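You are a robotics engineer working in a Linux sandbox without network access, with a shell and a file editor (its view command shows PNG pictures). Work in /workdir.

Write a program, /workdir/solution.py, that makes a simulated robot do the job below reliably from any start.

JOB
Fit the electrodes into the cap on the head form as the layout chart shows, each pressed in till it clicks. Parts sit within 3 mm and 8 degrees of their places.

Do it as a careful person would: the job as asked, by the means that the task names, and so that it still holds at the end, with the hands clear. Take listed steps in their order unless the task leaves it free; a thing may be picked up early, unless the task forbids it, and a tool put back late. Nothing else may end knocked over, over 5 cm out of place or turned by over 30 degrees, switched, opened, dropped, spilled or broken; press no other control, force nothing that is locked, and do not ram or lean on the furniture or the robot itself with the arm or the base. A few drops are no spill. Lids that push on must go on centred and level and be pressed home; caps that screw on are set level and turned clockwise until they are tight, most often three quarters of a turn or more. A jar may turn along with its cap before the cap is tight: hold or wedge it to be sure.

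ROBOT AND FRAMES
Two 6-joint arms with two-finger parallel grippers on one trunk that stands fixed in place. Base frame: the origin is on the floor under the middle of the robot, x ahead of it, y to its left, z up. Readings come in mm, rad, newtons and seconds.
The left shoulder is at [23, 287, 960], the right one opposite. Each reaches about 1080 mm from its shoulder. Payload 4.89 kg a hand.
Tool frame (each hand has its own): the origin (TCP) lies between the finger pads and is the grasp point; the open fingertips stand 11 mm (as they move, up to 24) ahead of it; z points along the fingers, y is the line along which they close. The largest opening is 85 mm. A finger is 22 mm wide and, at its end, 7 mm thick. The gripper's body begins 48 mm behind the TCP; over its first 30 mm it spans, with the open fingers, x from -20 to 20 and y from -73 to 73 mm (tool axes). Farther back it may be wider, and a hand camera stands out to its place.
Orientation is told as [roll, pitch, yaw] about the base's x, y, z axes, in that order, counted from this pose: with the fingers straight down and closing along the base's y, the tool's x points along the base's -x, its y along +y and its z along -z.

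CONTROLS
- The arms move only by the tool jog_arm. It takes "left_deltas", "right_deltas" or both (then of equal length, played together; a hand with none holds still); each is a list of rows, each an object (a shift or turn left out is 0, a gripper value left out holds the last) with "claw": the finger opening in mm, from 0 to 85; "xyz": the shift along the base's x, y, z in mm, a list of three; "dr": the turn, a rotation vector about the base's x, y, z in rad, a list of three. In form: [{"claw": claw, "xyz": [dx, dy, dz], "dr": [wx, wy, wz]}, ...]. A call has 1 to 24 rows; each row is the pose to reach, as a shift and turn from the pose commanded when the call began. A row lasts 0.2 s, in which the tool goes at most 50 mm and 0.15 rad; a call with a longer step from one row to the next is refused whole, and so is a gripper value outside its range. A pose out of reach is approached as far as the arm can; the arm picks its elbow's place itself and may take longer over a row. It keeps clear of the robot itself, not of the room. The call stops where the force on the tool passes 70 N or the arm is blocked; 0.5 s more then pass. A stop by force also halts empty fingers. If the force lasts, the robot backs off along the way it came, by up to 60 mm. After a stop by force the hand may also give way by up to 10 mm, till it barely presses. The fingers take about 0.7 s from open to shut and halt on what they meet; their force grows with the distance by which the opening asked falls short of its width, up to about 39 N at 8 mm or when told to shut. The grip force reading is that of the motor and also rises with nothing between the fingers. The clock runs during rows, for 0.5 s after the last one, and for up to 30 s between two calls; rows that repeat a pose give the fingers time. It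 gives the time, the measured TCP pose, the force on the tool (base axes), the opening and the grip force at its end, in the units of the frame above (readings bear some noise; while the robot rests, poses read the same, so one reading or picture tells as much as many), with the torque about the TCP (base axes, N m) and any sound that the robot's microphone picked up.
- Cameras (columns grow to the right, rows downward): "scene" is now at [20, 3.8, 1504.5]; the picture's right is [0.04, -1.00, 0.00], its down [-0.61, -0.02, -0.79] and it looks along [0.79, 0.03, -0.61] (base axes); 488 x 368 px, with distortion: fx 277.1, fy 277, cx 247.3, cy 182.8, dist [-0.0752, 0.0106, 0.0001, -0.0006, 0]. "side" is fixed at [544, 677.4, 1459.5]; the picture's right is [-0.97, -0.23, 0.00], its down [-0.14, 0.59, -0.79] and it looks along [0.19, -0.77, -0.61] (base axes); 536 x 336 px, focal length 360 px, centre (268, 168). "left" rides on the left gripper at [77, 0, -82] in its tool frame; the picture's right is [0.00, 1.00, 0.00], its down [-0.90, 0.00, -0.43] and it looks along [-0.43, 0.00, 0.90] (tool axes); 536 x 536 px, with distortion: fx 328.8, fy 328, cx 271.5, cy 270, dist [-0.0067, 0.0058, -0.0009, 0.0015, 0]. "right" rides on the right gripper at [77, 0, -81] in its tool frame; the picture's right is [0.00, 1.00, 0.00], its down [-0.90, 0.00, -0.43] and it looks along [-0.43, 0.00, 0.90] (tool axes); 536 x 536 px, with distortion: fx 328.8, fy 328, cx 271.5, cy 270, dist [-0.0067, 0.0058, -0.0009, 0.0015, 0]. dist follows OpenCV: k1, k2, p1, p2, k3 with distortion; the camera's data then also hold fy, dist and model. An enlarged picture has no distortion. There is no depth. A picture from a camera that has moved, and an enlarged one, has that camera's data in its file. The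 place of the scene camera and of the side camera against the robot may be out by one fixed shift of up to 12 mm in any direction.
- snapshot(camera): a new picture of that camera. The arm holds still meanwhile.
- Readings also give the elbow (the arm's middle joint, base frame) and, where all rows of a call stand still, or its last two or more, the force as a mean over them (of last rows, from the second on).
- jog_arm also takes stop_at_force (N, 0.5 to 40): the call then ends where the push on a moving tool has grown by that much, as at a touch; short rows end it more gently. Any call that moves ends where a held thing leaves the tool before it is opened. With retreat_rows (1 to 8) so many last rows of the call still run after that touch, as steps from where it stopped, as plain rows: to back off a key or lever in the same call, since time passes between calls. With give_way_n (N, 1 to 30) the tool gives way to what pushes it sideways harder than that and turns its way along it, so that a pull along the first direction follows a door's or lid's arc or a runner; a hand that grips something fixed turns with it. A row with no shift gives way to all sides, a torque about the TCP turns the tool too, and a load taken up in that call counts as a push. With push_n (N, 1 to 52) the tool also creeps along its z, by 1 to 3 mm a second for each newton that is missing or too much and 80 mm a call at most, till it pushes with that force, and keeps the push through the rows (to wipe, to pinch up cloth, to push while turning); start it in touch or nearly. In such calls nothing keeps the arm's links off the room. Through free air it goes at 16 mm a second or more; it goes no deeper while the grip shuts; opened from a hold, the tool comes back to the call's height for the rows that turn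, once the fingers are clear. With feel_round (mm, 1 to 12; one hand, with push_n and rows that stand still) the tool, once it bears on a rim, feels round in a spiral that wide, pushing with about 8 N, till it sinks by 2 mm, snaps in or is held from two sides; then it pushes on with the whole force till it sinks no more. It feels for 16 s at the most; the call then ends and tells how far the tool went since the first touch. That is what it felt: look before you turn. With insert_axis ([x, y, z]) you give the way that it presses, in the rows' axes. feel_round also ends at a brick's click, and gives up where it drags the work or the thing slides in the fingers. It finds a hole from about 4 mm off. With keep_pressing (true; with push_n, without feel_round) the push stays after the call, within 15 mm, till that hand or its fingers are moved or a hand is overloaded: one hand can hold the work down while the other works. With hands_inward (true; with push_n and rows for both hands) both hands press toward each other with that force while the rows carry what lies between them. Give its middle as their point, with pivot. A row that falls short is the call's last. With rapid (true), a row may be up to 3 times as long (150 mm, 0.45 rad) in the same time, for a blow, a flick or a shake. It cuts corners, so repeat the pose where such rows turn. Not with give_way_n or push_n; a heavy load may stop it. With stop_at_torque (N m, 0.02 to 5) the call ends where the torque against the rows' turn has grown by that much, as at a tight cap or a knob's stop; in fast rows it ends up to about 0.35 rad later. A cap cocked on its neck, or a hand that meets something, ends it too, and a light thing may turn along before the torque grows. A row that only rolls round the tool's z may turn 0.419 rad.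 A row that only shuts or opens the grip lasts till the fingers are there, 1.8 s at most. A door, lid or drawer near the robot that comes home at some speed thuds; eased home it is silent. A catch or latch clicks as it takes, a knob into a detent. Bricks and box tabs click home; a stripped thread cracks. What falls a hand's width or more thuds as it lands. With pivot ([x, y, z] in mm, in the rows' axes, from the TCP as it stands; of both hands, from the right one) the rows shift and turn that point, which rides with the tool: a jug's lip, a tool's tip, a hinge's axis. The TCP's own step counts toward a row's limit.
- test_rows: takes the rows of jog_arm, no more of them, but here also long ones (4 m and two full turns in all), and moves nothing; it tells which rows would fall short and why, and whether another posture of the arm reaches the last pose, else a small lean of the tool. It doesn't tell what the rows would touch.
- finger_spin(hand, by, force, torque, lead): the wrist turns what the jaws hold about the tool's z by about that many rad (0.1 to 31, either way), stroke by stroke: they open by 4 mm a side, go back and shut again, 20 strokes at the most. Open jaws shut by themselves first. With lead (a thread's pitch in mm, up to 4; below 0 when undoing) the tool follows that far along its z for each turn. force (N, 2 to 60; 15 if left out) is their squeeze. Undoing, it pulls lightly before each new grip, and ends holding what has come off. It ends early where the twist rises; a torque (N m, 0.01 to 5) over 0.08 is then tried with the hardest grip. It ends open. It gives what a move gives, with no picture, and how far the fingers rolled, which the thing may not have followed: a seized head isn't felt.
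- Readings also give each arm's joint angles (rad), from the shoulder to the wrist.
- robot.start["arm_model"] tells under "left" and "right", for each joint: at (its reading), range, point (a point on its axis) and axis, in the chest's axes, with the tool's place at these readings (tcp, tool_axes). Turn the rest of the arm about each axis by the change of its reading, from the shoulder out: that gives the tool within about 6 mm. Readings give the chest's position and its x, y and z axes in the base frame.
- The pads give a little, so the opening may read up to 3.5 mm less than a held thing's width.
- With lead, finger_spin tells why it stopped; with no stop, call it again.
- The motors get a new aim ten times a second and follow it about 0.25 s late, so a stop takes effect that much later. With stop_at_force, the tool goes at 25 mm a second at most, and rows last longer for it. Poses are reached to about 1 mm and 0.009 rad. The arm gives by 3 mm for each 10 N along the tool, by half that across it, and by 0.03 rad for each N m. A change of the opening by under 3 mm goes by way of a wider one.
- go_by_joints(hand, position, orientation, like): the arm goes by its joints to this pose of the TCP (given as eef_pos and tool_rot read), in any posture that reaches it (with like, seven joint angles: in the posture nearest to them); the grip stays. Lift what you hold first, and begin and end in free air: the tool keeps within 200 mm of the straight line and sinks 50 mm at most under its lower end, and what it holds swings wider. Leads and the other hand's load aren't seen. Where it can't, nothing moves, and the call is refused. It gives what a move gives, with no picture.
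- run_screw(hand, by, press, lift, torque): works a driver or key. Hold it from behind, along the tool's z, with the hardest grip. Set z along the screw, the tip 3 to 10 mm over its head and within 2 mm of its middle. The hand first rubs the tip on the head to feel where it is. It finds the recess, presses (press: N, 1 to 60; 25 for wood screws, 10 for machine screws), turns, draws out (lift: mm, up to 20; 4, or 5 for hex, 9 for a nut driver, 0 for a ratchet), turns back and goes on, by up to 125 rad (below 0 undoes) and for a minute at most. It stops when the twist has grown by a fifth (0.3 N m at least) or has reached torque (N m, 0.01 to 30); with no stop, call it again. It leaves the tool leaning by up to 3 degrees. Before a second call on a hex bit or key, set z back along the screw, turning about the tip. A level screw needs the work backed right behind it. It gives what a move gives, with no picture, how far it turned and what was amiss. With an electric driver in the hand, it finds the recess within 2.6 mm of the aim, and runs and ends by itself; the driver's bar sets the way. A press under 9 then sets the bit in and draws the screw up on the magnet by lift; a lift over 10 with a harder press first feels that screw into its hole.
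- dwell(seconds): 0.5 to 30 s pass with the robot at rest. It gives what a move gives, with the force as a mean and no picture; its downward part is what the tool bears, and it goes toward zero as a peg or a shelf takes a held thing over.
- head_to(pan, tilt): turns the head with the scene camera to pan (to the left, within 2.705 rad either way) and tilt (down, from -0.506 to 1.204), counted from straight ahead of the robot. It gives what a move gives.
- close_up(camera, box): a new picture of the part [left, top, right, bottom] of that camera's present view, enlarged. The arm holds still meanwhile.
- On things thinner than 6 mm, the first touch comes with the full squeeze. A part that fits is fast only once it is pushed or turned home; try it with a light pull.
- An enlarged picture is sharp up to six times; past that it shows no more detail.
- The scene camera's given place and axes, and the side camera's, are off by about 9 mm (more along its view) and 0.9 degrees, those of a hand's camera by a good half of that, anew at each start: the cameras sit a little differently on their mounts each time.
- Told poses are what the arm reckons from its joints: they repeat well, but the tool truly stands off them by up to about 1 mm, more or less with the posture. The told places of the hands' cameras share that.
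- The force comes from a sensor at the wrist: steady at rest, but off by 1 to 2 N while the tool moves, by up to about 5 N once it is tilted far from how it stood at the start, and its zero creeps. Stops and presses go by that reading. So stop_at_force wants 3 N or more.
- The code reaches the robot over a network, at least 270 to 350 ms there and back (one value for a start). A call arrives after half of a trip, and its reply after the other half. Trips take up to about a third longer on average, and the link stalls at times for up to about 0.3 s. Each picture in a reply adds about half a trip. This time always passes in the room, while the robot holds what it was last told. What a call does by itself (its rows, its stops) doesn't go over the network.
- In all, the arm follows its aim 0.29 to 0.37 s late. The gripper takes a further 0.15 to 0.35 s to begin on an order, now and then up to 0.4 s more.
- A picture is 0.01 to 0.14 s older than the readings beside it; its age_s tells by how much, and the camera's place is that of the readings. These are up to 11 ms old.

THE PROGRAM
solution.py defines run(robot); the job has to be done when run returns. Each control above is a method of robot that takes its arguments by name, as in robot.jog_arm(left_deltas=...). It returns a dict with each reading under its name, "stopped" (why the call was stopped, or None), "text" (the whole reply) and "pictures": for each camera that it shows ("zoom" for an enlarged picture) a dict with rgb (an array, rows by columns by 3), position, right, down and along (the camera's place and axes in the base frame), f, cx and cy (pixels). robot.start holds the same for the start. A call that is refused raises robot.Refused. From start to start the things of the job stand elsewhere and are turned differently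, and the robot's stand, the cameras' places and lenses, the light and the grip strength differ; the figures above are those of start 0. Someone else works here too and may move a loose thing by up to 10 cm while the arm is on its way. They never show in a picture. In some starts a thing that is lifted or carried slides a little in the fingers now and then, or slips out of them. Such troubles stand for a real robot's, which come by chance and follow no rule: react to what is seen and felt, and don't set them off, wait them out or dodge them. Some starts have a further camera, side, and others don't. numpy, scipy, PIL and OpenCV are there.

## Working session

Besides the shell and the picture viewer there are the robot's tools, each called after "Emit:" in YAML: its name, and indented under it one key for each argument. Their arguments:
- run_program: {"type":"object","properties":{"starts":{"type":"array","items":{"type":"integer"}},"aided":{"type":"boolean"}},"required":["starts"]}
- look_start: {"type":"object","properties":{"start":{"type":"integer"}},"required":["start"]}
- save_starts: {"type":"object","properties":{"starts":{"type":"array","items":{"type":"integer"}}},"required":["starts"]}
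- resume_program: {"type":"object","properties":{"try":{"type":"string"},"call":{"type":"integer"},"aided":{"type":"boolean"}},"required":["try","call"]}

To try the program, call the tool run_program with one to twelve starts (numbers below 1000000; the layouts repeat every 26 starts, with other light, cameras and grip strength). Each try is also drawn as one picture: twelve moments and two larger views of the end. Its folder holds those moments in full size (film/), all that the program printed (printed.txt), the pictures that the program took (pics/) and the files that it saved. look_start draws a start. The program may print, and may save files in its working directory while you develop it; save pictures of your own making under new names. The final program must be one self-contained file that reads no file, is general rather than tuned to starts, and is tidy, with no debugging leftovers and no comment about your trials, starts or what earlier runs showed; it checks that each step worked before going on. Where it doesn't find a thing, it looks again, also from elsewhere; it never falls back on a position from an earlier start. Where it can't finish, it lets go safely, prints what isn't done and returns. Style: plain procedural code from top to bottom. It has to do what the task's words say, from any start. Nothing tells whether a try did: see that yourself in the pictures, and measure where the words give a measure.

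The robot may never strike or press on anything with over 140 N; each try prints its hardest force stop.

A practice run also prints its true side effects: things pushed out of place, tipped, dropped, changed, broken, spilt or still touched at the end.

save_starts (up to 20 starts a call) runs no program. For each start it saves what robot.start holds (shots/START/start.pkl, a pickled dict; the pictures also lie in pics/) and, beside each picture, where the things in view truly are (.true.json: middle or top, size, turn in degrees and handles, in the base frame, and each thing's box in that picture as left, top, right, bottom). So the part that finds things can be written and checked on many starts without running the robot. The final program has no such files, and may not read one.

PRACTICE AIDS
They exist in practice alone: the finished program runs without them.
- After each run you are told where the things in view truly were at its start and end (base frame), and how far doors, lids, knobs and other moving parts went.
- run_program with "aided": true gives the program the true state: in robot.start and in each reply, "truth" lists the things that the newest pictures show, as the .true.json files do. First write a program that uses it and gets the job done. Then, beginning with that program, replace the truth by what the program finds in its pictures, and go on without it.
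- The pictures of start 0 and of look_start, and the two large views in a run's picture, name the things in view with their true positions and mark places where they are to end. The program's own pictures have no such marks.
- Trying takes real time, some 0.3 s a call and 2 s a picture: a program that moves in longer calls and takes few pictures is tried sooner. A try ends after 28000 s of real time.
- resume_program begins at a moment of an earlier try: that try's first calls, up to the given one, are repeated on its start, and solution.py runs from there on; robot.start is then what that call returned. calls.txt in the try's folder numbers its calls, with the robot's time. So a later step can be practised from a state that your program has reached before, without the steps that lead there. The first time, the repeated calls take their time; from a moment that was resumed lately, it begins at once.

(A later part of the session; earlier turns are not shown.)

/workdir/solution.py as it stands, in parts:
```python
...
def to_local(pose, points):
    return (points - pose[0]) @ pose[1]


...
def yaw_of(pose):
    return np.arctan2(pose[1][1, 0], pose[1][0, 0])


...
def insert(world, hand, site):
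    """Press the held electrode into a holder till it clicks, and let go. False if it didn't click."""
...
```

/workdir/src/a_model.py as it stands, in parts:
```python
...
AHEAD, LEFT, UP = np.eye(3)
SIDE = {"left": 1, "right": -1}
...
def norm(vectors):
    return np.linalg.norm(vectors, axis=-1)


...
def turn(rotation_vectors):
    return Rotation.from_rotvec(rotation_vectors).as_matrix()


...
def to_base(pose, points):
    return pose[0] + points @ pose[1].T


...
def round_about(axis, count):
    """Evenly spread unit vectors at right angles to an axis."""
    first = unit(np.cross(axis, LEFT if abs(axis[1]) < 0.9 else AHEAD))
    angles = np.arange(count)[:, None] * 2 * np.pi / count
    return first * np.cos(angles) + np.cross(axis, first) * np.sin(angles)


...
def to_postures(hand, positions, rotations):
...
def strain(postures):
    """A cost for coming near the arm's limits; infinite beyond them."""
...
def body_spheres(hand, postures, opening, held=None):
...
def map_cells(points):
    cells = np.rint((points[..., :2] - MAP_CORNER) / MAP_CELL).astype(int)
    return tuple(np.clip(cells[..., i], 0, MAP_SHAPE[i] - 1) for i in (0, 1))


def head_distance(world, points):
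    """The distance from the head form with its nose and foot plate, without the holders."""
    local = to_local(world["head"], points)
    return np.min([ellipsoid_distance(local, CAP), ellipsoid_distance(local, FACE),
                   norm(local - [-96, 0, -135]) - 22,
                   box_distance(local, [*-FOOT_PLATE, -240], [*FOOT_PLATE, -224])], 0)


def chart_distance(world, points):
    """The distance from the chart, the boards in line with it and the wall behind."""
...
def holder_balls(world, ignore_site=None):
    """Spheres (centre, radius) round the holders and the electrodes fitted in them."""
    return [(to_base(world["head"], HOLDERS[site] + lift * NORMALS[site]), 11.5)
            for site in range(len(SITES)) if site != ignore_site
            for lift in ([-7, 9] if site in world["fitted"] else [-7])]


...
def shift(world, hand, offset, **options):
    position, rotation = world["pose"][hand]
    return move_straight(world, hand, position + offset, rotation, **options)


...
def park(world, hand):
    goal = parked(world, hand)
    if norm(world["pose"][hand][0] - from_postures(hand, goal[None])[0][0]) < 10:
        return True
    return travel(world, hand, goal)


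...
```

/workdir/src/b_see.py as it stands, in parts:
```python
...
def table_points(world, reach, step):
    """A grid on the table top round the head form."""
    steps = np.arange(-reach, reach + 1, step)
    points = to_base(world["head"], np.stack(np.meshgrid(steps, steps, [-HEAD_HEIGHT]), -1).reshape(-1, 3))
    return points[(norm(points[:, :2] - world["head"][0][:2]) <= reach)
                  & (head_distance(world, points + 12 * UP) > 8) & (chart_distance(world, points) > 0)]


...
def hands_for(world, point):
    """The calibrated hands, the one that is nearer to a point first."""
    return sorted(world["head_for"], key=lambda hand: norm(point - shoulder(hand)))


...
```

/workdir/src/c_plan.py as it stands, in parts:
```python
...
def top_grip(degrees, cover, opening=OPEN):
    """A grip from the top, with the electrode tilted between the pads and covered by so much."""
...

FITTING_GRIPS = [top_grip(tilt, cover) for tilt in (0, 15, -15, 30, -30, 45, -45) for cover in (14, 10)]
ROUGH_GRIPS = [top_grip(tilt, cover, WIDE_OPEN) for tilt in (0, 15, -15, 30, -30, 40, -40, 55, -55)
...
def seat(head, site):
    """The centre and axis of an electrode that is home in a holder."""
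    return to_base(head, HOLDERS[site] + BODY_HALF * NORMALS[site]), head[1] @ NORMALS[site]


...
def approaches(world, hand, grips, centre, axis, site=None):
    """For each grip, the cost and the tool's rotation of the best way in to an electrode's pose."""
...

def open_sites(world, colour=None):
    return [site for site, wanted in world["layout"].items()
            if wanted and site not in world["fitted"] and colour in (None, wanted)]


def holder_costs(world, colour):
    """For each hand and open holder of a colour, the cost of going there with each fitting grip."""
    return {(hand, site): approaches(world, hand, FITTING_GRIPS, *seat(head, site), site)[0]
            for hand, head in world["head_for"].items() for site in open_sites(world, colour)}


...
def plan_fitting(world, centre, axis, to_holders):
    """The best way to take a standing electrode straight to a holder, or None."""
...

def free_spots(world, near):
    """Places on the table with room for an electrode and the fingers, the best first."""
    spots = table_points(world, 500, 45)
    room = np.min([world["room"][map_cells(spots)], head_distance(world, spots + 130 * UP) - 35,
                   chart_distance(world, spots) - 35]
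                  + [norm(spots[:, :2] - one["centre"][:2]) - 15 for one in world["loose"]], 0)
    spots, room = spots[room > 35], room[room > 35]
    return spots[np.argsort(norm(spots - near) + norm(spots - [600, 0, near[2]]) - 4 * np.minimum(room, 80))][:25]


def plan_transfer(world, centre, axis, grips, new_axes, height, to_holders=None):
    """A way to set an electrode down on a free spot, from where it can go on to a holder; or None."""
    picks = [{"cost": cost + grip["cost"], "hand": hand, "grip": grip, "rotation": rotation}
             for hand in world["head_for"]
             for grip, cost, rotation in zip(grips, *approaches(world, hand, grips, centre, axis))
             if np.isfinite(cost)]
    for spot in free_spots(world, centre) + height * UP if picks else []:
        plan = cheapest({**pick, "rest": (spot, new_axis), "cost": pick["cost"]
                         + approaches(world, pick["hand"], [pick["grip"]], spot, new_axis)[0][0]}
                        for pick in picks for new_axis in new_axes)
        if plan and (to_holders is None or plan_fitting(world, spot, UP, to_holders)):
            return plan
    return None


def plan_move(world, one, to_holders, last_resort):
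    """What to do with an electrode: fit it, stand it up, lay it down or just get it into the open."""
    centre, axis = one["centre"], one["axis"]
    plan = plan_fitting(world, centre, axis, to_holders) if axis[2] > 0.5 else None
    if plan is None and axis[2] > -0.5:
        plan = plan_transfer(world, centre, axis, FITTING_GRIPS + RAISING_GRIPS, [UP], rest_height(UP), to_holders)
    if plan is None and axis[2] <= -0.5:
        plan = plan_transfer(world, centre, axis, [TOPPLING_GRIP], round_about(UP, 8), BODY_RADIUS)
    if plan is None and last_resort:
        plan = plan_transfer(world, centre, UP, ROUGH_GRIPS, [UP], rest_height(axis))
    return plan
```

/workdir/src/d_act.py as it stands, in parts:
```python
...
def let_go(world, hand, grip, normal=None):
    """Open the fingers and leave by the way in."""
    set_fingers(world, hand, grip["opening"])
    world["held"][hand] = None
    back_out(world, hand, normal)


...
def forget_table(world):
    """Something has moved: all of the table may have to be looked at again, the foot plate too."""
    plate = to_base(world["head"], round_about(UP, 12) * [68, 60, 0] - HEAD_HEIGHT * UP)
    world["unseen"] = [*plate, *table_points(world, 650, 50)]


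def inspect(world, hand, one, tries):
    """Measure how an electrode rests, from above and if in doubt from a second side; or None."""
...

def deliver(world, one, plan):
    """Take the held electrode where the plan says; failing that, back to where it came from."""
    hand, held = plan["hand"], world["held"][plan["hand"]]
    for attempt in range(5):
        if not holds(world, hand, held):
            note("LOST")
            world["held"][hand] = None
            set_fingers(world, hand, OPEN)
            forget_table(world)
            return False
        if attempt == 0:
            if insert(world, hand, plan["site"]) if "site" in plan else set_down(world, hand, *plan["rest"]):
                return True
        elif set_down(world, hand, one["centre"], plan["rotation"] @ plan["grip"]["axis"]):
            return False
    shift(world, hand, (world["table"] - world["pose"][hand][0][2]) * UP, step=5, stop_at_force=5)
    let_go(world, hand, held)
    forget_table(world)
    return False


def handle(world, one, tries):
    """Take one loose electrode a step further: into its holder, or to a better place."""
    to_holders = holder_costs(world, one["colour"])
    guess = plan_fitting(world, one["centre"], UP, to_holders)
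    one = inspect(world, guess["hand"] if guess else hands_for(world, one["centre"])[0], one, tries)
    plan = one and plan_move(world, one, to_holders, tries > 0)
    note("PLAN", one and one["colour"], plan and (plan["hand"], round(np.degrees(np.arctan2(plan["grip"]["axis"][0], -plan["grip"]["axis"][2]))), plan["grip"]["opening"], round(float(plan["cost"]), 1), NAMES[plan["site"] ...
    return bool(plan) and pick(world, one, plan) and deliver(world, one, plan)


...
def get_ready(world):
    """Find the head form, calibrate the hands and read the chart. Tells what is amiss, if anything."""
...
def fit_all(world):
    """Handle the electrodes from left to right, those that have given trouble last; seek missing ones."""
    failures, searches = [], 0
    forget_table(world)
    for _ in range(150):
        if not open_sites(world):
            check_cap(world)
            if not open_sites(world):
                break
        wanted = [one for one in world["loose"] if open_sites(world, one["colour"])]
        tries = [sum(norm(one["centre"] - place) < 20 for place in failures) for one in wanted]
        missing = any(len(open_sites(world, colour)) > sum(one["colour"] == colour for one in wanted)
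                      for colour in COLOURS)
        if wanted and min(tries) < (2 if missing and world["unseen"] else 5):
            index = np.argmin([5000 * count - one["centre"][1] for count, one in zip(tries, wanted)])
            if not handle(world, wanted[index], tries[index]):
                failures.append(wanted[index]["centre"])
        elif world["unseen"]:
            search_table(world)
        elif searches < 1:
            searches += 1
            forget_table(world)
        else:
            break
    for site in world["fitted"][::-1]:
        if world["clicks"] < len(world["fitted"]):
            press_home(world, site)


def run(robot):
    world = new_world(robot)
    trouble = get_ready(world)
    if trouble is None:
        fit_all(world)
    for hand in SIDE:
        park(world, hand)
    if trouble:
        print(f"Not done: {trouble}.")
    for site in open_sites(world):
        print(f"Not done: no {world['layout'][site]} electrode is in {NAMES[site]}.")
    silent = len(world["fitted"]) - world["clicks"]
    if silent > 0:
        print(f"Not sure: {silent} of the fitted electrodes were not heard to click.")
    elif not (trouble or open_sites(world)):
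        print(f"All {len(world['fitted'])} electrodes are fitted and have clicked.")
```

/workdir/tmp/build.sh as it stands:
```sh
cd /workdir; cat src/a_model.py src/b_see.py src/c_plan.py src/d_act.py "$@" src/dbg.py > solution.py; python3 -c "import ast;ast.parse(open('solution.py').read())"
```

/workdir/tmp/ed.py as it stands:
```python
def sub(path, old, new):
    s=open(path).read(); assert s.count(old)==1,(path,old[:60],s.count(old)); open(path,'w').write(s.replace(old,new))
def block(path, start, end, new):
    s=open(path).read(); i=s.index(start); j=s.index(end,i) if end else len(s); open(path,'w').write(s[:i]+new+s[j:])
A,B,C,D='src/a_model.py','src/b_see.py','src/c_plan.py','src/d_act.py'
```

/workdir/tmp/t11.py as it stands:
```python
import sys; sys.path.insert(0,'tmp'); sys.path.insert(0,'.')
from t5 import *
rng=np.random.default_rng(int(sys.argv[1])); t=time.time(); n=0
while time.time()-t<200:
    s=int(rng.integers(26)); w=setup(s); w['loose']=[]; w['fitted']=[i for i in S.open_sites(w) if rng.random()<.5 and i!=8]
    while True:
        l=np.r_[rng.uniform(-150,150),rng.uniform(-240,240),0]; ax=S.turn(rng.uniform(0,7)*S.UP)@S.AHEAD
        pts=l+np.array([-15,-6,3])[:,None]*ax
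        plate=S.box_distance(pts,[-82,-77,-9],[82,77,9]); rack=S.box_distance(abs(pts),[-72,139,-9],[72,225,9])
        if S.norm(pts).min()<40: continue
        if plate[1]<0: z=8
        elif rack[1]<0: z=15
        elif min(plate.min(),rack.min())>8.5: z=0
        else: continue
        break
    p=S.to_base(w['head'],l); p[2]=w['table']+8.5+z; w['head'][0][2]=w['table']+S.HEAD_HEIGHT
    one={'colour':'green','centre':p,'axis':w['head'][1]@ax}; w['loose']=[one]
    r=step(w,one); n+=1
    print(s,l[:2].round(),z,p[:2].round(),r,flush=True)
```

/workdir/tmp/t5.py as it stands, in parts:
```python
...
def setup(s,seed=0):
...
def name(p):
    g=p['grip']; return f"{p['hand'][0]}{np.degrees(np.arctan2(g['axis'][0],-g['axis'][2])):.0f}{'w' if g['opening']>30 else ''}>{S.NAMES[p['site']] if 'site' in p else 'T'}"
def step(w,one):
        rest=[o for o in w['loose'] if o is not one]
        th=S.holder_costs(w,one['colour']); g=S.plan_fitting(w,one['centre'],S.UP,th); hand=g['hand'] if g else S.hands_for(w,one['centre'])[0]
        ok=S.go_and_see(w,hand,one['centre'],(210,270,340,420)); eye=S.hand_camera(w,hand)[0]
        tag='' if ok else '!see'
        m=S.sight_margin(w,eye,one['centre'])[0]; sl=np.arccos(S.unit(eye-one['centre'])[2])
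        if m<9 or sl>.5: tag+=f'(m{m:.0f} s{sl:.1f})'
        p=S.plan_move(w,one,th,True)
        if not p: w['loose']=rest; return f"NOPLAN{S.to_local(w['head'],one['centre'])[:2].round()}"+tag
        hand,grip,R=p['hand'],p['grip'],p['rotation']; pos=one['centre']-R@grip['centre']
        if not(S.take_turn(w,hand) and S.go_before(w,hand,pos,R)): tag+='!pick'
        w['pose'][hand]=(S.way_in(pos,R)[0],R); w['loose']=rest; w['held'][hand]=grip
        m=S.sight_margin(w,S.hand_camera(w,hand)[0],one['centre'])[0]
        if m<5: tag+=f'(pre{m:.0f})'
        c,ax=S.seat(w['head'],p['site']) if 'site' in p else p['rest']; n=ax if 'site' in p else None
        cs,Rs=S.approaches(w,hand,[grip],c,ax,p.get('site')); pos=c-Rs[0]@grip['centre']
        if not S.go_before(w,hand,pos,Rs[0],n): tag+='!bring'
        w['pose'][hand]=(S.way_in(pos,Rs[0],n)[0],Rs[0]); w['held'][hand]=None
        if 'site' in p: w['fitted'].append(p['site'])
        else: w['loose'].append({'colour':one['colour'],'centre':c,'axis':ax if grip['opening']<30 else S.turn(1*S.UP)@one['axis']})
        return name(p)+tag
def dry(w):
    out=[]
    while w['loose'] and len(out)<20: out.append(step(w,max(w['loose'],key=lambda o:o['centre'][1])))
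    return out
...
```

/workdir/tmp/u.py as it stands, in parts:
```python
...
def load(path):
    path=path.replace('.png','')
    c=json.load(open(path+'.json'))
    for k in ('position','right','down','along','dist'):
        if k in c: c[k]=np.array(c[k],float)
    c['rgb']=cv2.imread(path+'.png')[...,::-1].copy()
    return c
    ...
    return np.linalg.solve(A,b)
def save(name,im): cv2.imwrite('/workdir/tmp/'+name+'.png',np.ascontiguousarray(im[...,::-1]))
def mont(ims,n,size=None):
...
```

```bash
cd /workdir && python3 tmp/calls.py 009_start32 231-239; python3 tmp/calls.py 009_start28 216-224; python3 - <<'E'
import sys; sys.path.insert(0,'tmp'); sys.path.insert(0,'.')
from u import *
import solution as S
np.set_printoptions(precision=1,suppress=True,linewidth=200)
for d,i in (('009_start32',237),('009_start28',222)):
    L=pickle.load(open('runs/'+d+'/log.pkl','rb')); e=L[i-1]; w=pickle.loads(e['world']); A=e['args']; h='left' if 'left_deltas' in A else 'right'
    p0=w['pose'][h][0]; print(d,w['head'][0],S.yaw_of(w['head']))
    for k,r in enumerate(A[h+'_deltas'],1): print(k,p0+r['xyz'],S.to_local(w['head'],p0+np.array(r['xyz'])))
    print(e['text'])
E
```

```text
231 close_up {'camera': 'right', 'box': [172, 158, 375, 361]}
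232 r 10 d [ 0.4  0.1 44.8]  pos [ 906.8 -346.3  777.3] F [-1.3 -0.   0. ] T [-0.3 20.  -1. ] 29.7  
233 r 8 d [ 4.6  0.  17.4]  pos [ 906.7 -346.5  758.9] F [-0.8 -0.4 -0.1] T [-6.6 12.  -1.4] 29.7  
234 r 3 d [0. 0. 0.] 0.0 pos [ 906.7 -346.6  759. ] F [-1.1 -0.6 -0. ] T [-7.2 15.  -0.2] 16.8  
235 close_up {'camera': 'right', 'box': [207, 272, 340, 404]}
236 r 5 d [ -4.6  -0.  -62.4]  pos [ 905.9 -358.3  820.7] F [-1.3 -0.6 -0.3] T [-6.9 19.   0.8] 16.8  
237 r 20 d [  54.4   65.6 -149.9]  pos [ 870.4 -385.   899.7] F [-0.7  1.2 -0.2] T [19.   9.8 -1.3] 0.0 thud stopped in row 12 (right hand): the held thing left the tool; the commanded pose is now the measured one
238 r 3 d [0. 0. 0.] 29.0 pos [ 870.4 -384.6  899.8] F [-1.3  1.4  0.1] T [20.3 16.4 -1.2] 28.8 thud, thud 
239 r 20 d [ -25.9 -187.5   34.7]  pos [ 687.7 -426.4  858.9] F [ 1.8  0.1 -0. ] T [  2.  -24.9  -0. ] 28.8  
216 close_up {'camera': 'left', 'box': [185, 178, 374, 366]}
217 l 11 d [-0.2 -0.4 45.5]  pos [598.4 -23.  774.6] F [-0.8  0.7  0.5] T [12.3 11.3 -1. ] 29.7  
218 l 8 d [ 0.1 -0.  18. ]  pos [598.6 -23.2 756.1] F [-0.2  0.7  0.2] T [11.4  3.8 -0. ] 29.7  
219 l 3 d [0. 0. 0.] 0.0 pos [598.7 -23.2 756.2] F [0.2 1.1 0.5] T [18.7 -1.6  0. ] 16.8  
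220 close_up {'camera': 'left', 'box': [221, 276, 344, 399]}
221 l 5 d [  0.1  -0.  -63. ]  pos [598.4 -23.3 819.8] F [-0.2  0.6  1.7] T [10.6  4.3  0. ] 16.8  
222 l 10 d [-166.5  -58.1 -145. ]  pos [ 719.7  -81.4 1004. ] F [-0.4  0.5  1.2] T [11.6  6.  -3.2] 0.0 thud stopped in row 10 (left hand): the held thing left the tool; the commanded pose is now the measured one
223 l 3 d [0. 0. 0.] 29.0 pos [ 719.7  -81.3 1004.2] F [-0.3  0.2  1.2] T [ 5.5  5.  -2.6] 28.7  
224 l 15 d [-182.5   55.3  105.6]  pos [681.3  58.8 841.6] F [-0.6 -1.1  0.9] T [-15.4  11.5  -1.1] 28.7  
009_start32 [ 775.  -280.4  952.3] -0.0012146979982922267
1 [ 906.1 -366.5  849.5] [ 131.1  -85.9 -102.8]
2 [ 902.1 -368.7  854.6] [127.2 -88.1 -97.7]
3 [ 898.4 -370.6  859.4] [123.5 -90.  -92.9]
4 [ 895.  -372.4  864. ] [120.1 -91.8 -88.3]
5 [ 891.6 -374.1  868.6] [116.7 -93.5 -83.7]
6 [ 888.1 -375.9  873.6] [113.2 -95.3 -78.8]
7 [ 884.3 -377.8  879. ] [109.4 -97.3 -73.3]
8 [ 880.  -380.   885.3] [105.1 -99.4 -67. ]
9 [ 875.7 -382.1  891.9] [ 100.8 -101.5  -60.4]
10 [ 871.4 -384.2  898.6] [  96.5 -103.7  -53.7]
11 [ 867.1 -386.3  905.5] [  92.2 -105.7  -46.9]
12 [ 862.9 -388.3  912.4] [  88.1 -107.7  -39.9]
13 [ 858.8 -390.3  919.4] [  84.  -109.7  -32.9]
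14 [ 854.8 -392.2  926.5] [  79.9 -111.7  -25.8]
15 [ 850.8 -394.1  933.7] [  76.  -113.6  -18.6]
16 [ 847.1 -395.9  940.7] [  72.3 -115.4  -11.6]
17 [ 843.5 -397.7  947.6] [  68.7 -117.2   -4.7]
18 [ 839.9 -399.5  954.9] [  65.1 -119.     2.5]
19 [ 836.3 -401.3  962.4] [  61.4 -120.8   10.1]
20 [ 832.7 -403.2  970. ] [  57.9 -122.6   17.7]
clock: 492.1
left_eef_pos: [435.0, 451.5, 1199.5]
left_tool_rot: [0.002, -0.002, -0.002]
left_force: [-0.4, 0.2, 0.2]
left_wrist_torque: [-0.01, -0.05, 0.0]
left_grip_width: 29.1
left_gripper_force: 0.0
left_joint angles: [-0.449, -0.319, 0.0, 1.691, 1.374, 1.571, -0.45]
left_elbow: [-56.9, 356.0, 1364.1]
right_eef_pos: [870.4, -385.0, 899.7]
right_tool_rot: [0.381, -0.199, 0.603]
right_force: [-0.1, 1.2, 0.8]
right_wrist_torque: [-0.21, -0.04, 0.01]
right_grip_width: 0.0
right_gripper_force: 29.9
right_joint angles: [-0.239, 0.909, 0.0, 0.88, 1.62, 1.176, -0.916]
right_elbow: [387.0, -493.0, 1220.9]
right joints allow a turn about the tool's z of: [3.84, -2.094]
chest position: [-0.2, -0.3, 960.0]
chest axes: [[1.0, -0.0002, 0.0001], [0.0002, 1.0, 0.0002], [-0.0001, -0.0002, 1.0]]
head pan, tilt: [0.082, 0.972]
heard: thud
stopped in row 12 (right hand): the held thing left the tool; the commanded pose is now the measured one
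009_start28 [773.7 -81.7 951.8] -0.0015679359220952924
1 [608.1 -28.2 854.1] [-165.6   53.2  -97.7]
2 [618.6 -32.9 888.9] [-155.2   48.6  -62.9]
3 [628.9 -37.6 923.8] [-144.8   43.8  -28. ]
4 [639.2 -42.4 958.6] [-134.6   39.1    6.9]
5 [649.4 -47.2 993.5] [-124.4   34.4   41.8]
6 [ 659.4  -51.9 1028.4] [-114.3   29.6   76.7]
7 [ 683.4  -63.6 1018.7] [-90.4  18.   67. ]
8 [ 704.4  -74.2 1009.7] [-69.3   7.5  58. ]
9 [ 719.   -81.6 1003.7] [-54.7   0.   52. ]
10 [ 719.   -81.6 1003.7] [-54.7   0.   52. ]
clock: 469.1
left_eef_pos: [719.7, -81.4, 1004.0]
left_tool_rot: [0.0, -0.272, 0.0]
left_force: [0.7, 0.5, -1.0]
left_wrist_torque: [-0.12, 0.06, 0.0]
left_grip_width: 0.0
left_gripper_force: 29.1
left_joint angles: [0.527, 0.728, 0.0, 1.007, 1.969, 1.707, 0.511]
left_elbow: [301.0, 272.0, 1278.0]
right_eef_pos: [423.5, -513.1, 1197.5]
right_tool_rot: [-0.002, 0.004, 0.005]
right_force: [0.2, -0.5, -0.3]
right_wrist_torque: [0.1, 0.03, -0.01]
right_grip_width: 29.7
right_gripper_force: 0.0
right_joint angles: [-0.613, -0.319, 0.0, 1.695, 1.374, 1.574, -0.618]
right_elbow: [-44.9, -338.0, 1363.9]
left joints allow a turn about the tool's z of: [3.491, -2.443]
chest position: [0.0, 0.1, 959.9]
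chest axes: [[1.0, 0.0, 0.0], [0.0, 1.0, 0.0], [0.0, 0.0, 1.0]]
head pan, tilt: [0.003, 0.778]
heard: thud
stopped in row 10 (left hand): the held thing left the tool; the commanded pose is now the measured one
```

```bash
cd /workdir && cat > tmp/e1.py <<'E'
import sys; sys.path.insert(0,'tmp')
from ed import *
sub(C,'''FITTING_GRIPS = [top_grip(tilt, cover) for tilt in (0, 15, -15, 30, -30, 45, -45) for cover in (14, 10)]''',
'''FITTING_GRIPS = [top_grip(tilt, cover) for tilt in (0, 15, -15, 30, -30, 45, -45, 55, 63) for cover in (14, 10)]''')
sub(C,'''def open_sites(world, colour=None):
    return [site for site, wanted in world["layout"].items()
            if wanted and site not in world["fitted"] and colour in (None, wanted)]
''','''def open_sites(world, colour=None):
    """The holders still to be filled. The far ones come first, so that no hand reaches over a full one."""
    sites = [site for site, wanted in world["layout"].items()
             if wanted and site not in world["fitted"] and colour in (None, wanted)]
    return sorted(sites, key=lambda site: -seat(world["head"], site)[0][0])
''')
sub(C,'''    return {(hand, site): approaches(world, hand, FITTING_GRIPS, *seat(head, site), site)[0]
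            for hand, head in world["head_for"].items() for site in open_sites(world, colour)}''',
'''    return {(hand, site): 5 * rank + approaches(world, hand, FITTING_GRIPS, *seat(head, site), site)[0]
            for hand, head in world["head_for"].items() for rank, site in enumerate(open_sites(world, colour))}''')
sub(C,'''norm(spots - near) + norm(spots - [600, 0, near[2]]) - 4 * np.minimum(room, 80))][:25]''',
'''norm(spots - near) + 2 * norm(spots - [600, 0, near[2]]) - 6 * np.minimum(room, 80))][:25]''')
sub(C,'''    if plan is None and last_resort:''','''    if plan is None and axis[2] < 0.96 and last_resort:''')
s=open(C).read()+'''

def choose_next(world, electrodes):
    """Of the electrodes with the colour that is needed next, the one that is the easiest to fit."""
    colours = [one["colour"] for one in electrodes]
    colour = next(world["layout"][site] for site in open_sites(world) if world["layout"][site] in colours)
    to_holders = holder_costs(world, colour)
    alike = [one for one in electrodes if one["colour"] == colour]
    plans = [plan_fitting(world, one["centre"], UP, to_holders) for one in alike]
    index = np.argmin([plan["cost"] if plan else norm(one["centre"]) for one, plan in zip(alike, plans)])
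    hand = plans[index]["hand"] if plans[index] else hands_for(world, alike[index]["centre"])[0]
    return alike[index], hand, to_holders
'''
open(C,'w').write(s)
block(D,'def handle(world, one, tries):','    plan = one and plan_move','''def handle(world, one, hand, to_holders, tries):
    """Take one loose electrode a step further: into its holder, or to a better place."""
    one = inspect(world, hand, one, tries)
''')
sub(D,'''    """Handle the electrodes from left to right, those that have given trouble last; seek missing ones."""''',
'''    """Handle the electrodes one by one, those that have given trouble last, and seek missing ones."""''')
sub(D,'''            index = np.argmin([5000 * count - one["centre"][1] for count, one in zip(tries, wanted)])
            if not handle(world, wanted[index], tries[index]):
                failures.append(wanted[index]["centre"])
''','''            one, hand, to_holders = choose_next(world, [one for one, count in zip(wanted, tries) if count == min(tries)])
            if not handle(world, one, hand, to_holders, min(tries)):
                failures.append(one["centre"])
''')
E
python3 tmp/e1.py && sh tmp/build.sh && python3 - <<'E'
import sys; sys.path.insert(0,'/workdir/tmp')
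from ed import *
T='tmp/t5.py'
sub(T,'''def step(w,one):
        rest=[o for o in w['loose'] if o is not one]
        th=S.holder_costs(w,one['colour']); g=S.plan_fitting(w,one['centre'],S.UP,th); hand=g['hand'] if g else S.hands_for(w,one['centre'])[0]
''','''def step(w,one=None):
        one,hand,th=S.choose_next(w,[one] if one else [o for o in w['loose'] if o.get('tries',0)==min(o.get('tries',0) for o in w['loose'])])
        rest=[o for o in w['loose'] if o is not one]
''')
sub(T,'''        p=S.plan_move(w,one,th,True)
''','''        p=S.plan_move(w,one,th,one.get('tries',0)>0)
        if not p and not one.get('tries'): one['tries']=1; return 'later'
''')
sub(T,"out.append(step(w,max(w['loose'],key=lambda o:o['centre'][1])))","out.append(step(w))")
sub(T,'''    return name(p)+tag''','''    return name(p)+(f"[{p['cost']:.0f}]" if p['cost']>4.5 else '')+tag''')
E
export OMP_NUM_THREADS=1 OPENBLAS_NUM_THREADS=1; (python3 tmp/t5.py $(seq 0 12) > tmp/o1 2>&1 &) ; timeout 560 python3 tmp/t5.py $(seq 13 25) > tmp/o2 2>&1; cat tmp/o1 tmp/o2
```

```text
0 l-15>CP4 r-15>CP3 l60>T l0>C4 l-15>C2 r-15>Cz r0>C1 l-45>C3 l55>FC4 l-30>FC3 r-15>FCz r0>Fz | 178s cpu13
1 r-30>CP3 l0>CP4 l-45>C3 l0>C2 l-15>Cz l-30>C1 l-30>C4 l-30>FC3 l30>FC4 l-15>FCz l15>Fz | 147s cpu12
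2 l0>CP4 r0>CP3 r-30>C4 r-15>C2 r0>Cz r0>C1 r-15>C3 l-15>FC4 l-30>FC3 l0>FCz l0>Fz | 143s cpu12
3 l-15>CP4 r0>CP3 l0>C4 l0>C2 l-30>Cz r0>C1 r-15>C3 r-15>FC4 l-30>FC3 l0>FCz l0>Fz | 172s cpu13
4 l-30>CP4 l0>C4 l-15>C2 l-30>FC4 l-30>Cz l-15>CP3 l0>C1 l0>FCz r-15>C3 r0>Fz l-30>FC3 | 144s cpu14
5 l-15>CP4 r-15>CP3 l0>C4 l-30>C2 l-15>Cz l-30>C1 l-45>C3 l-30>FC4 l-30>FC3 l-30>FCz l0>Fz | 166s cpu11
6 l-15>CP4 r0>CP3 r0>C4 r0>C2 r-15>Cz r-15>C1 r-15>C3 r0>FCz l-30>Fz | 139s cpu9
7 l-45>CP4 l-30>C4 l-30>C2 l0>FC4 l-30>Cz r0>CP3 r15>C1 l0>FCz l-30>C3 l0>Fz l-15>FC3 | 156s cpu12
8 l-15>CP3 l0>CP4 l0>C3 l-30>C1 l-15>Cz l0>C2 l0>C4 l-30>FC3 l15>FC4 l-15>FCz l-15>Fz | 140s cpu12
9 l0>CP4 r0>CP3 l0>C4 l-15>C2 l-15>Cz r0>C1 r45>C3 r-15>FC4 l-30>FC3 l0>FCz l0>Fz | 158s cpu12
10 l-45>CP4 l-30>C4 l-30>C2 l-15>FC4 l-15>Cz r15>CP3 l-15>C1 l-15>FCz l-30>C3 later l-30>FC3 r-15w>T l60>T l0>Fz | 216s cpu14
11 r0>CP3 r45>CP4 r0>C3 r-15>C2 r0>Cz r-30>C1 r-30>C4 r30>FC3 r-30>FC4 l0>FCz l0>Fz | 142s cpu12
13 l0>CP4 l-15>C4 l-30>C2 l15>FC4 l15>Cz l0>CP3 later l0>C1 l0>FCz l-15>C3 later r0w>T later r0w>T later r0w>T r60>T r0>Fz l0w>T l60>T | 194s cpu23
14 r0>CP3 l0>CP4 r0>C3 r-15>C2 r0>Cz r0>C1 l0>C4 r0>FC3 l0>FC4 l-15>FCz l-15>Fz | 157s cpu12
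15 l63>CP4 l-45>C4 r-30>C2 l55>FC4 l-45>Cz r0>CP3 r0>C1 r-30>FCz r-15>C3 r0>Fz r-30>FC3 | 192s cpu10
16 r-15>CP3 l-15>CP4 r-15>C3 l0>C2 r-15>Cz r-30>C1 r-30>C4 l-30>FC3 r-30>FC4 r0>Fz | 167s cpu10
17 l55>CP3 l-45>C3 l0>T l-15>C1 later l-15>Cz l0>CP4 l15>C2 l0>FCz l-15>C4 l15>Fz l-15>FC4 NOPLAN[ 132. -197.] | 154s cpu10
18 l-45>CP4 l-30>C4 r-30>C2 r-45>FC4 r0>Cz r-15>CP3 r-30>C1 l0>FCz l-15>C3 l0>Fz l-30>FC3 | 161s cpu11
19 l0>CP4 r0>CP3 l0>C4 l0>C2 r0>Cz r-15>C1 r-15>C3 l15>FC4 l-30>FC3 r0>FCz r-15>Fz | 149s cpu12
20 l-15>CP4 r0>CP3 r-15>C4 r0>C2 r15>Cz r-15>C1 r-30>C3 l-15>FC4 l0>FCz l-45>FC3 r30>Fz | 151s cpu12
21 l-30>CP4 r-15>CP3 r-15>C4 l-30>C2 r0>Cz r15>C1 r63>C3 r-15>FC4 r-15>FCz l55>FC3 r55>Fz | 197s cpu10
22 l0>CP4 r0>CP3 l0>C4 l-15>C2 r-15>Cz r0>C1 r0>C3 r-15>FC4 r-15>FC3 r-15>FCz r0>Fz | 141s cpu13
23 l-15>CP4 r0>CP3 l0>C4 l0>C2 l-15>Cz r0>C1 r-15>C3 r-15>FC4 l-30>FC3 r0>FCz l-30>Fz | 166s cpu13
24 r-15>CP3 l-15>CP4 r0>C3 r-30>C2 r-15>Cz r-15>C1 l-15>C4 l-30>FC3 l-30>FC4 r-15>FCz r0>Fz | 171s cpu10
25 l-15>CP4 r0>CP3 r0>C4 r-15>C2 r-15>Cz r0>C1 r0>C3 r15>FC4 r-30>FC3 r0>FCz r0>Fz | 154s cpu11
```

```bash
cd /workdir && cat tmp/o1 | tail -1; cat > tmp/e2.py <<'E'
import sys; sys.path.insert(0,'tmp')
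from ed import *
block(C,'def free_spots(world, near):','def plan_transfer','''def free_spots(world, near):
    """Places on the table with room for an electrode and the hand, the best first."""
    spots = table_points(world, 500, 45)
    headroom = np.minimum(head_distance(world, spots + 130 * UP), chart_distance(world, spots))
    room = np.min([world["room"][map_cells(spots)], headroom - 35]
                  + [norm(spots[:, :2] - one["centre"][:2]) - 15 for one in world["loose"]], 0)
    costs = (norm(spots - near) + 2 * norm(spots[:, :2] - [600, 0])
             - 6 * np.minimum(room, 80) - 4 * np.minimum(headroom, 180))
    return spots[room > 35][np.argsort(costs[room > 35])][:25]


''')
sub(D,'''    shift(world, hand, (world["table"] - world["pose"][hand][0][2]) * UP, step=5, stop_at_force=5)
    let_go(world, hand, held)
    forget_table(world)
    return False
''','''    give_up_hold(world, hand)
    forget_table(world)
    return False
''')
sub(D,'''def deliver(world, one, plan):''','''def give_up_hold(world, hand):
    """Lower the held electrode till something is touched, and let go."""
    shift(world, hand, (world["table"] - world["pose"][hand][0][2]) * UP, step=5, stop_at_force=5)
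    let_go(world, hand, world["held"][hand])


def deliver(world, one, plan):''')
sub(D,'''    trouble = get_ready(world)
    if trouble is None:
        fit_all(world)
    for hand in SIDE:
        park(world, hand)
''','''    try:
        trouble = get_ready(world)
        if trouble is None:
            fit_all(world)
    except robot.Refused as refusal:
        trouble = f"the robot refused a call ({refusal})"
    for hand in SIDE:
        if world["held"][hand]:
            give_up_hold(world, hand)
        park(world, hand)
''')
E
python3 tmp/e2.py && sh tmp/build.sh && python3 - <<'E'
import sys; sys.path.insert(0,'/workdir/tmp')
from ed import *
sub('tmp/t11.py',"r=step(w,one); n+=1","r=' '.join(dry(w)); n+=1")
sub('tmp/t5.py',"S.turn(1*S.UP)@one['axis']","S.turn(np.random.uniform(0,7)*S.UP)@one['axis']")
E
export OMP_NUM_THREADS=1 OPENBLAS_NUM_THREADS=1; (python3 tmp/t11.py 1 > tmp/o1 2>&1 &) ; timeout 560 python3 tmp/t5.py 0 10 12 13 13 13 17 > tmp/o2 2>&1; sleep 100; cat tmp/o2 tmp/o1
```

```text
12 l-45>CP4 l-15>C4 l-15>C2 l-15>FC4 l0>Cz r0>CP3 r15>C1 l0>FCz l60>T l0>C3 r-15>Fz r-15>FC3 | 173s cpu13
0 l-15>CP4 r-15>CP3 l60>T l0>C4 l-15>C2 r-15>Cz r0>C1 l-45>C3 l55>FC4 l-30>FC3 r-15>FCz r0>Fz | 176s cpu12
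10 l-45>CP4 l-30>C4 l-30>C2 l-15>FC4 l-15>Cz r15>CP3 l-15>C1 l-15>FCz l-30>C3 later l-30>FC3 r-15w>T l60>T l0>Fz | 212s cpu14
12 l-45>CP4 l-15>C4 l-15>C2 l-15>FC4 l0>Cz r0>CP3 r15>C1 l0>FCz l60>T l0>C3 r-15>Fz r-15>FC3 | 174s cpu15
13 l0>CP4 l-15>C4 l-30>C2 l15>FC4 l15>Cz l0>CP3 later l0>C1 l0>FCz l-15>C3 later r0w>T later r0w>T r60>T r0>Fz l0w>T l60>T l0>FC3 | 197s cpu24
13 l0>CP4 l-15>C4 l-30>C2 l15>FC4 l15>Cz l0>CP3 later l0>C1 l0>FCz l-15>C3 later r0w>T r60>T r0>Fz l0w>T later l0w>T l60>T l0>FC3 | 186s cpu26
13 l0>CP4 l-15>C4 l-30>C2 l15>FC4 l15>Cz l0>CP3 later l0>C1 l0>FCz l-15>C3 later r0w>T later r0w>T r60>T r0>Fz l0w>T l60>T(pre-8) l0>FC3 | 189s cpu27
17 l55>CP3 l-45>C3 l0>T l-15>C1 later l-15>Cz l0>CP4 l15>C2 l0>FCz l-15>C4 l15>Fz l-15>FC4 NOPLAN[ 132. -197.] | 156s cpu13
12 [ -14. -176.] 15 [ 572. -227.] l60>T l0>Cz
13 [141.   8.] 0 [661. -66.] later NOPLAN[141.   8.](m5 s0.0)
11 [102.   5.] 0 [876. -80.] later NOPLAN[102.   5.]
16 [113. -13.] 0 [928. -46.] later NOPLAN[113. -13.]
23 [-23.  43.] 8 [748. -40.] later NOPLAN[-23.  43.](m9 s0.8)
0 [-101.  -60.] 0 [709. -89.] later r-30w>T l60>T l-15>Cz
0 [110.  63.] 0 [925.  23.] later l-30w>T l60>T l-15>Cz
17 [-37. -38.] 8 [798. 216.] later NOPLAN[-37. -38.](m9 s0.8)
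14 [ 87. 124.] 0 [848.  42.] later l0w>T l60>T l-15>Cz
11 [   8. -168.] 15 [ 782. -253.] r60>T[5] r0>Cz
12 [58. 10.] 8 [ 752. -140.] later NOPLAN[58. 10.](m9 s0.8)
10 [ -2. 226.] 15 [925.  60.] l60>T[6] l-15>Cz
13 [-41. 125.] 0 [618. 147.] later l-15w>T l60>T l0>Cz
19 [  31. -102.] 0 [ 791. -187.] r60>T r0>Cz
20 [ 136. -166.] 0 [ 884. -362.] r60>T r0>Cz
6 [ 132. -229.] 0 [ 884. -518.] r60>T r0>Cz
16 [  56. -165.] 15 [ 870. -197.] r60>T[5] r-15>Cz
9 [139. 122.] 0 [908.  36.] l60>T l-15>Cz
25 [40. 56.] 8 [ 764. -181.] later NOPLAN[40. 56.](m9 s0.4)
3 [-45. 123.] 0 [732.  41.] later l-15w>T l60>T l-15>Cz
16 [18. 58.] 8 [833.  25.] later NOPLAN[18. 58.](m9 s0.4)
4 [-132.   67.] 0 [587. 105.] later l-15w>T l60>T l0>Cz
9 [-97.  61.] 0 [670. -13.] later l-30w>T l60>T l-15>Cz
1 [ 100. -215.] 0 [ 879. -299.] later r0w>T l60>T l-15>Cz
8 [ -22. -181.] 15 [711.  89.] l60>T[5] l0>Cz
21 [-120.  -11.] 0 [ 688. -232.] later r-30w>T l60>T r0>Cz
15 [  63. -136.] 15 [ 793. -319.] later r0w>T l60>T r0>Cz
9 [ 110. -216.] 0 [ 863. -300.] r60>T r0>Cz
12 [ 111. -145.] 0 [ 684. -290.] later r0w>T l60>T l0>Cz
11 [-100.  199.] 0 [674. 115.] l60>T l-15>Cz
7 [ 63. 107.] 0 [891. -73.] later l40w>T later l0w>T l60>T l-15>Cz
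19 [  84. -230.] 0 [ 838. -318.] later r0w>T l60>T l-15>Cz
16 [-73. 118.] 0 [741.  86.] later l-15w>T l60>T l-15>Cz
8 [ -9. 178.] 15 [706. 449.] l60>T l0>Cz
9 [133. 224.] 0 [908. 138.] later l-15w>T l60>T l-15>Cz
11 [-122.  196.] 0 [652. 112.] later l0w>T l60>T l-15>Cz
14 [   5. -178.] 15 [ 766. -261.] r60>T r0>Cz
4 [-40. 176.] 15 [730. 114.] l60>T[5] l0>Cz
1 [ -35. -126.] 0 [ 745. -210.] later r-15w>T l60>T l-15>Cz
16 [127. 209.] 0 [941. 176.] later l-15w>T l60>T[5] l-15>Cz
14 [ 33. 161.] 15 [793.  79.] l60>T l-15>Cz
13 [ -7. -98.] 0 [482. -33.] r60>T r0>Cz
16 [105. 102.] 0 [920.  69.] l60>T l-15>Cz
9 [  66. -176.] 15 [ 820. -258.] r60>T r0>Cz
20 [ 46. 214.] 15 [832.  25.] later l0w>T r60>T r0>Cz
9 [ 137. -200.] 0 [ 890. -285.] later r0w>T later l0w>T l60>T l-15>Cz
20 [ -34. -159.] 15 [ 716. -338.] r60>T[5] r0>Cz
18 [  62. -151.] 15 [ 721. -260.] r60>T r0>Cz
18 [-107.   46.] 0 [731.  -1.] later l-30w>T r60>T r0>Cz
20 [-129. -165.] 0 [ 621. -335.] later r0w>T r60>T r0>Cz
5 [107. -92.] 0 [ 917. -133.] later r-15w>T r60>T r-15>Cz
23 [-117.  214.] 0 [663. 136.] l60>T l-15>Cz
5 [  -4. -214.] 15 [ 800. -250.] r60>T[5] r-15>Cz
1 [-111.   83.] 0 [668.  -0.] later l-15w>T l60>T l-15>Cz
5 [-137. -188.] 0 [ 668. -217.] r60>T r-15>Cz
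0 [ -70. -148.] 15 [ 735. -178.] r-30>T r-15>Cz
23 [ -58. -221.] 15 [ 700. -302.] r60>T r0>Cz
0 [  48. -185.] 15 [ 851. -221.] later r0w>T later r0w>T r60>T r-15>Cz
17 [ -28. -169.] 15 [885. 118.] later r-30w>T l60>T l0>Cz
25 [-34. 183.] 15 [698. -50.] l60>T r0>Cz
24 [146.  46.] 0 [960.  17.] later NOPLAN[146.  46.](m1 s0.2)
12 [102. -22.] 0 [ 762. -194.] later NOPLAN[102. -22.]
10 [-54. 121.] 0 [815.  19.] later l-15w>T l60>T l-15>Cz
2 [-132.   50.] 0 [628. -26.] l60>T l-15>Cz
0 [  81. -102.] 0 [ 888. -141.] later r-15w>T r60>T r-15>Cz
5 [61. 22.] 8 [877. -17.] later NOPLAN[61. 22.](m9 s0.8)
17 [ 39. 240.] 0 [690. 483.] later l15w>T l60>T l0>Cz
12 [-127.  171.] 0 [726. 104.] l60>T l0>Cz
20 [125. -70.] 0 [ 883. -265.] later r55w>T l60>T r0>Cz
5 [46. 53.] 8 [863.  15.] later NOPLAN[46. 53.](m9 s0.4)
20 [  -6. -151.] 15 [ 745. -333.] r60>T[5] r0>Cz
3 [ 13. -61.] 8 [ 781. -144.] later NOPLAN[ 13. -61.](m9 s0.4)
25 [98. 65.] 0 [ 823. -174.] later NOPLAN[98. 65.]
3 [ -90. -113.] 0 [ 676. -192.] later r-15w>T later l0w>T l60>T l-15>Cz
16 [116.  79.] 0 [931.  47.] later l-30w>T l60>T l-15>Cz
24 [  6. -59.] 8 [819. -88.] later NOPLAN[  6. -59.](m9 s0.4)
11 [ 54. 204.] 15 [828. 119.] later l0w>T l60>T l-15>Cz
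17 [  60. -212.] 15 [981. 136.] later NOPLAN[  60. -212.]
10 [106.  52.] 0 [ 885. -141.] later NOPLAN[106.  52.]
16 [  75. -143.] 15 [ 890. -175.] later r-15w>T r60>T r-15>Cz
14 [ 20. 192.] 15 [780. 110.] later l0w>T l60>T l-15>Cz
3 [ 42. 157.] 15 [821.  72.] later l0w>T l60>T l-15>Cz
8 [128.  -5.] 0 [852. 272.] later l-15w>T r60>T l0>Cz
17 [-144. -111.] 0 [757.  94.] r60>T l0>Cz
```

```bash
cd /workdir && cat > tmp/t12.py <<'E'
import sys; sys.path.insert(0,'tmp'); sys.path.insert(0,'.')
from t5 import *
np.set_printoptions(precision=2,suppress=True,linewidth=200)
def diag(w,p,tilts=range(-70,76,5),cover=13,opening=40):
    res=[]
    for hand in S.SIDE:
      for tilt in tilts:
        g=S.top_grip(tilt,cover,opening)
        side=S.round_about(S.UP,72); fr=np.stack([np.cross(side,S.UP),side,np.broadcast_to(S.UP,side.shape)],2)
        R=fr@np.array([np.cross(S.LEFT,g['axis']),S.LEFT,g['axis']])
        P=S.to_postures(hand,p-R@g['centre'],R)
        ok=np.isfinite(S.strain(P))
        if not ok.any(): continue
        c,r=S.body_spheres(hand,P[ok],opening)
        h=c[...,2]-w['table']
        ds=np.array([S.head_distance(w,c),S.chart_distance(w,c)-6,np.hypot(w['room'][S.map_cells(c)],np.maximum(h-15,0)),h,np.min([S.norm(c-a)-b for a,b in S.holder_balls(w)],0)])-r
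        d=ds.min(0); k=d.min(1).argmax(); j=d[k].argmin()
        res.append((round(d.min(1)[k],1),hand,tilt,P[ok][k],j,len(r),['head','chart','room','table','holder'][ds[:,k,j].argmin()]))
    return sorted(res,key=lambda r:-r[0])
if __name__=='__main__':
  for s,x,y,z in [(16,18,58,8),(25,40,56,8),(3,13,-61,8),(5,46,53,8),(12,58,10,8),(23,-23,43,8),(16,113,-13,0),(11,102,5,0),(13,141,8,0),(24,146,46,0),(12,102,-22,0),(25,98,65,0),(10,106,52,0)]:
    w=setup(s); w['loose']=[]; w['head'][0][2]=w['table']+S.HEAD_HEIGHT
    p=S.to_base(w['head'],np.array([x,y,0.])); p[2]=w['table']+8.5+z
    print(s,x,y,z,p,S.yaw_of(w['head']).round(2),'chart',S.to_local(w['head'],w['chart'][0]))
    for r in diag(w,p)[:3]: print('    ',*r)
E
python3 tmp/t12.py
```

```text
16 18 58 8 [832.83  25.59 736.5 ] 0.0 chart [273.74 268.5  -91.4 ]
     5.7 left 65 [ -0.04 749.06 -62.73  -0.44  -1.09   1.08] 22 57 head
     1.9 left 60 [ -0.05 721.51 -64.07  -0.21  -1.03   1.33] 41 57 head
     0.7 left -40 [ -0.12 738.77  -5.39  -0.11  -0.69  -1.75] 29 57 head
25 40 56 8 [ 764.97 -180.53  736.5 ] -0.05 chart [235.62 201.69 -91.4 ]
     6.2 left -40 [ -0.38 801.59  -4.97  -0.12  -0.69  -1.76] 13 57 head
     6.2 right -40 [  0.3  778.21  35.49  -0.55  -0.45  -2.52] 13 57 head
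     6.0 left 60 [ -0.31 785.14 -64.07  -0.21  -1.03   1.33] 0 57 head
3 13 -61 8 [ 780.97 -144.76  736.5 ] -0.05 chart [232.31 196.2  -91.4 ]
     5.7 right 65 [ -0.12 639.2  -64.11  -0.42   1.09  -1.1 ] 0 57 head
     4.1 right 60 [ -0.11 635.41 -52.97  -0.33   1.01  -1.19] 41 57 head
     1.8 right -40 [ -0.03 647.44  -0.34  -0.17   0.68   1.83] 13 57 head
5 46 53 8 [863.13  14.83 736.5 ] -0.05 chart [250.  230.  -91.5]
     5.7 left 65 [ -0.06 807.2  -52.78  -0.55  -1.05   0.95] 0 57 head
     5.5 left 60 [ -0.07 800.61 -41.98  -0.45  -0.98   1.05] 41 57 head
     3.0 left -45 [ -0.12 806.52  -2.15  -0.3   -0.74  -2.  ] 41 57 room
12 58 10 8 [ 751.23 -140.16  736.5 ] -0.75 chart [282.15 253.53 -91.4 ]
     -13.7 right -50 [ -0.05 661.7   -6.15  -0.43   0.78   2.15] 29 57 head
     -14.7 right -55 [ -0.07 669.2  -15.96  -0.52   0.85   2.23] 41 57 table
     -16.3 right 65 [ -0.12 609.19 -64.31  -0.42   1.09  -1.1 ] 41 57 head
23 -23 43 8 [748.22 -39.54 736.5 ] -0.05 chart [252.6  194.78 -91.4 ]
     -5.2 right 70 [  0.62 795.26 -56.51  -0.77  -1.07   0.73] 22 57 head
     -5.7 left 65 [  -0.14  590.78 -160.94    0.59   -1.04    2.23] 6 57 head
     -7.2 right 65 [  0.62 757.31 -55.25  -0.52  -1.06   0.99] 22 57 head
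16 113 -13 0 [927.83 -45.41 728.5 ] 0.0 chart [273.74 268.5  -91.4 ]
     3.6 right 60 [  0.02 790.9  -81.66  -0.11   1.04  -1.44] 0 57 head
     3.5 right 65 [  0.01 790.78 -96.58  -0.17   1.13  -1.39] 0 57 head
     2.8 right 55 [  0.04 791.67 -66.61  -0.07   0.96  -1.48] 41 57 head
11 102 5 0 [876.11 -79.07 728.5 ] 0.0 chart [268.03 285.74 -91.4 ]
     -1.3 right -45 [  0.05 806.3   -4.41  -0.36   0.71   2.09] 22 57 head
     -2.0 right 60 [ -0.01 781.85 -50.97  -0.43   0.99  -1.06] 0 57 head
     -2.3 left 65 [  -0.16  752.82 -145.07    0.32   -1.11    1.93] 16 57 head
13 141 8 0 [661.27 -65.66 728.5 ] -0.8 chart [231.3  230.17 -91.4 ]
     -20.8 left 10 [ -0.55 692.8   38.62  -0.1    0.14  -0.93] 16 57 chart
     -20.8 right 10 [  0.28 567.14  24.85   0.03   0.17  -1.76] 16 57 chart
     -21.3 left 60 [ -0.2  600.12 -82.46  -0.11  -1.04   1.45] 0 57 chart
24 146 46 0 [959.59  17.03 728.5 ] 0.0 chart [234.52 176.61 -91.4 ]
     -19.8 left -20 [ -0.28 796.68 -16.09   0.35  -0.02  -0.07] 16 57 chart
     -20.0 left 55 [  -0.18  711.3  -151.83    0.89   -0.42    2.82] 35 57 head
     -20.5 left 60 [  -0.15  711.58 -174.27    0.95   -0.54    2.79] 0 57 chart
12 102 -22 0 [ 761.61 -193.57  728.5 ] -0.75 chart [282.15 253.53 -91.4 ]
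     4.6 right -25 [ -0.   647.55  29.55  -0.2    0.39   2.05] 32 57 chart
     -0.2 right 65 [ -0.2  596.93 -73.56  -0.41   1.09  -1.12] 0 57 head
     -0.6 right 50 [ -0.15 572.31 -48.63  -0.08   0.87  -1.47] 0 57 head
25 98 65 0 [ 823.35 -174.44  728.5 ] -0.05 chart [235.62 201.69 -91.4 ]
     0.5 right -15 [  0.2  745.39  43.15  -0.19  -0.18  -2.4 ] 3 57 head
     -0.8 right -20 [  0.22 759.46  42.01  -0.24  -0.25  -2.35] 6 57 head
     -1.1 left -35 [ -0.37 799.82 -25.1    0.14  -0.6   -1.33] 6 57 head
10 106 52 0 [ 885.32 -140.95  728.5 ] -0.75 chart [250.  230.  -91.5]
     -4.7 right 45 [ -0.04 704.73 -44.23   0.04   0.78  -1.63] 41 57 head
     -5.4 right -10 [  0.19 805.12  44.6   -0.16  -0.06  -2.81] 40 57 head
     -6.1 right 40 [ -0.02 737.34 -15.81  -0.09   0.69  -1.43] 41 57 head
```

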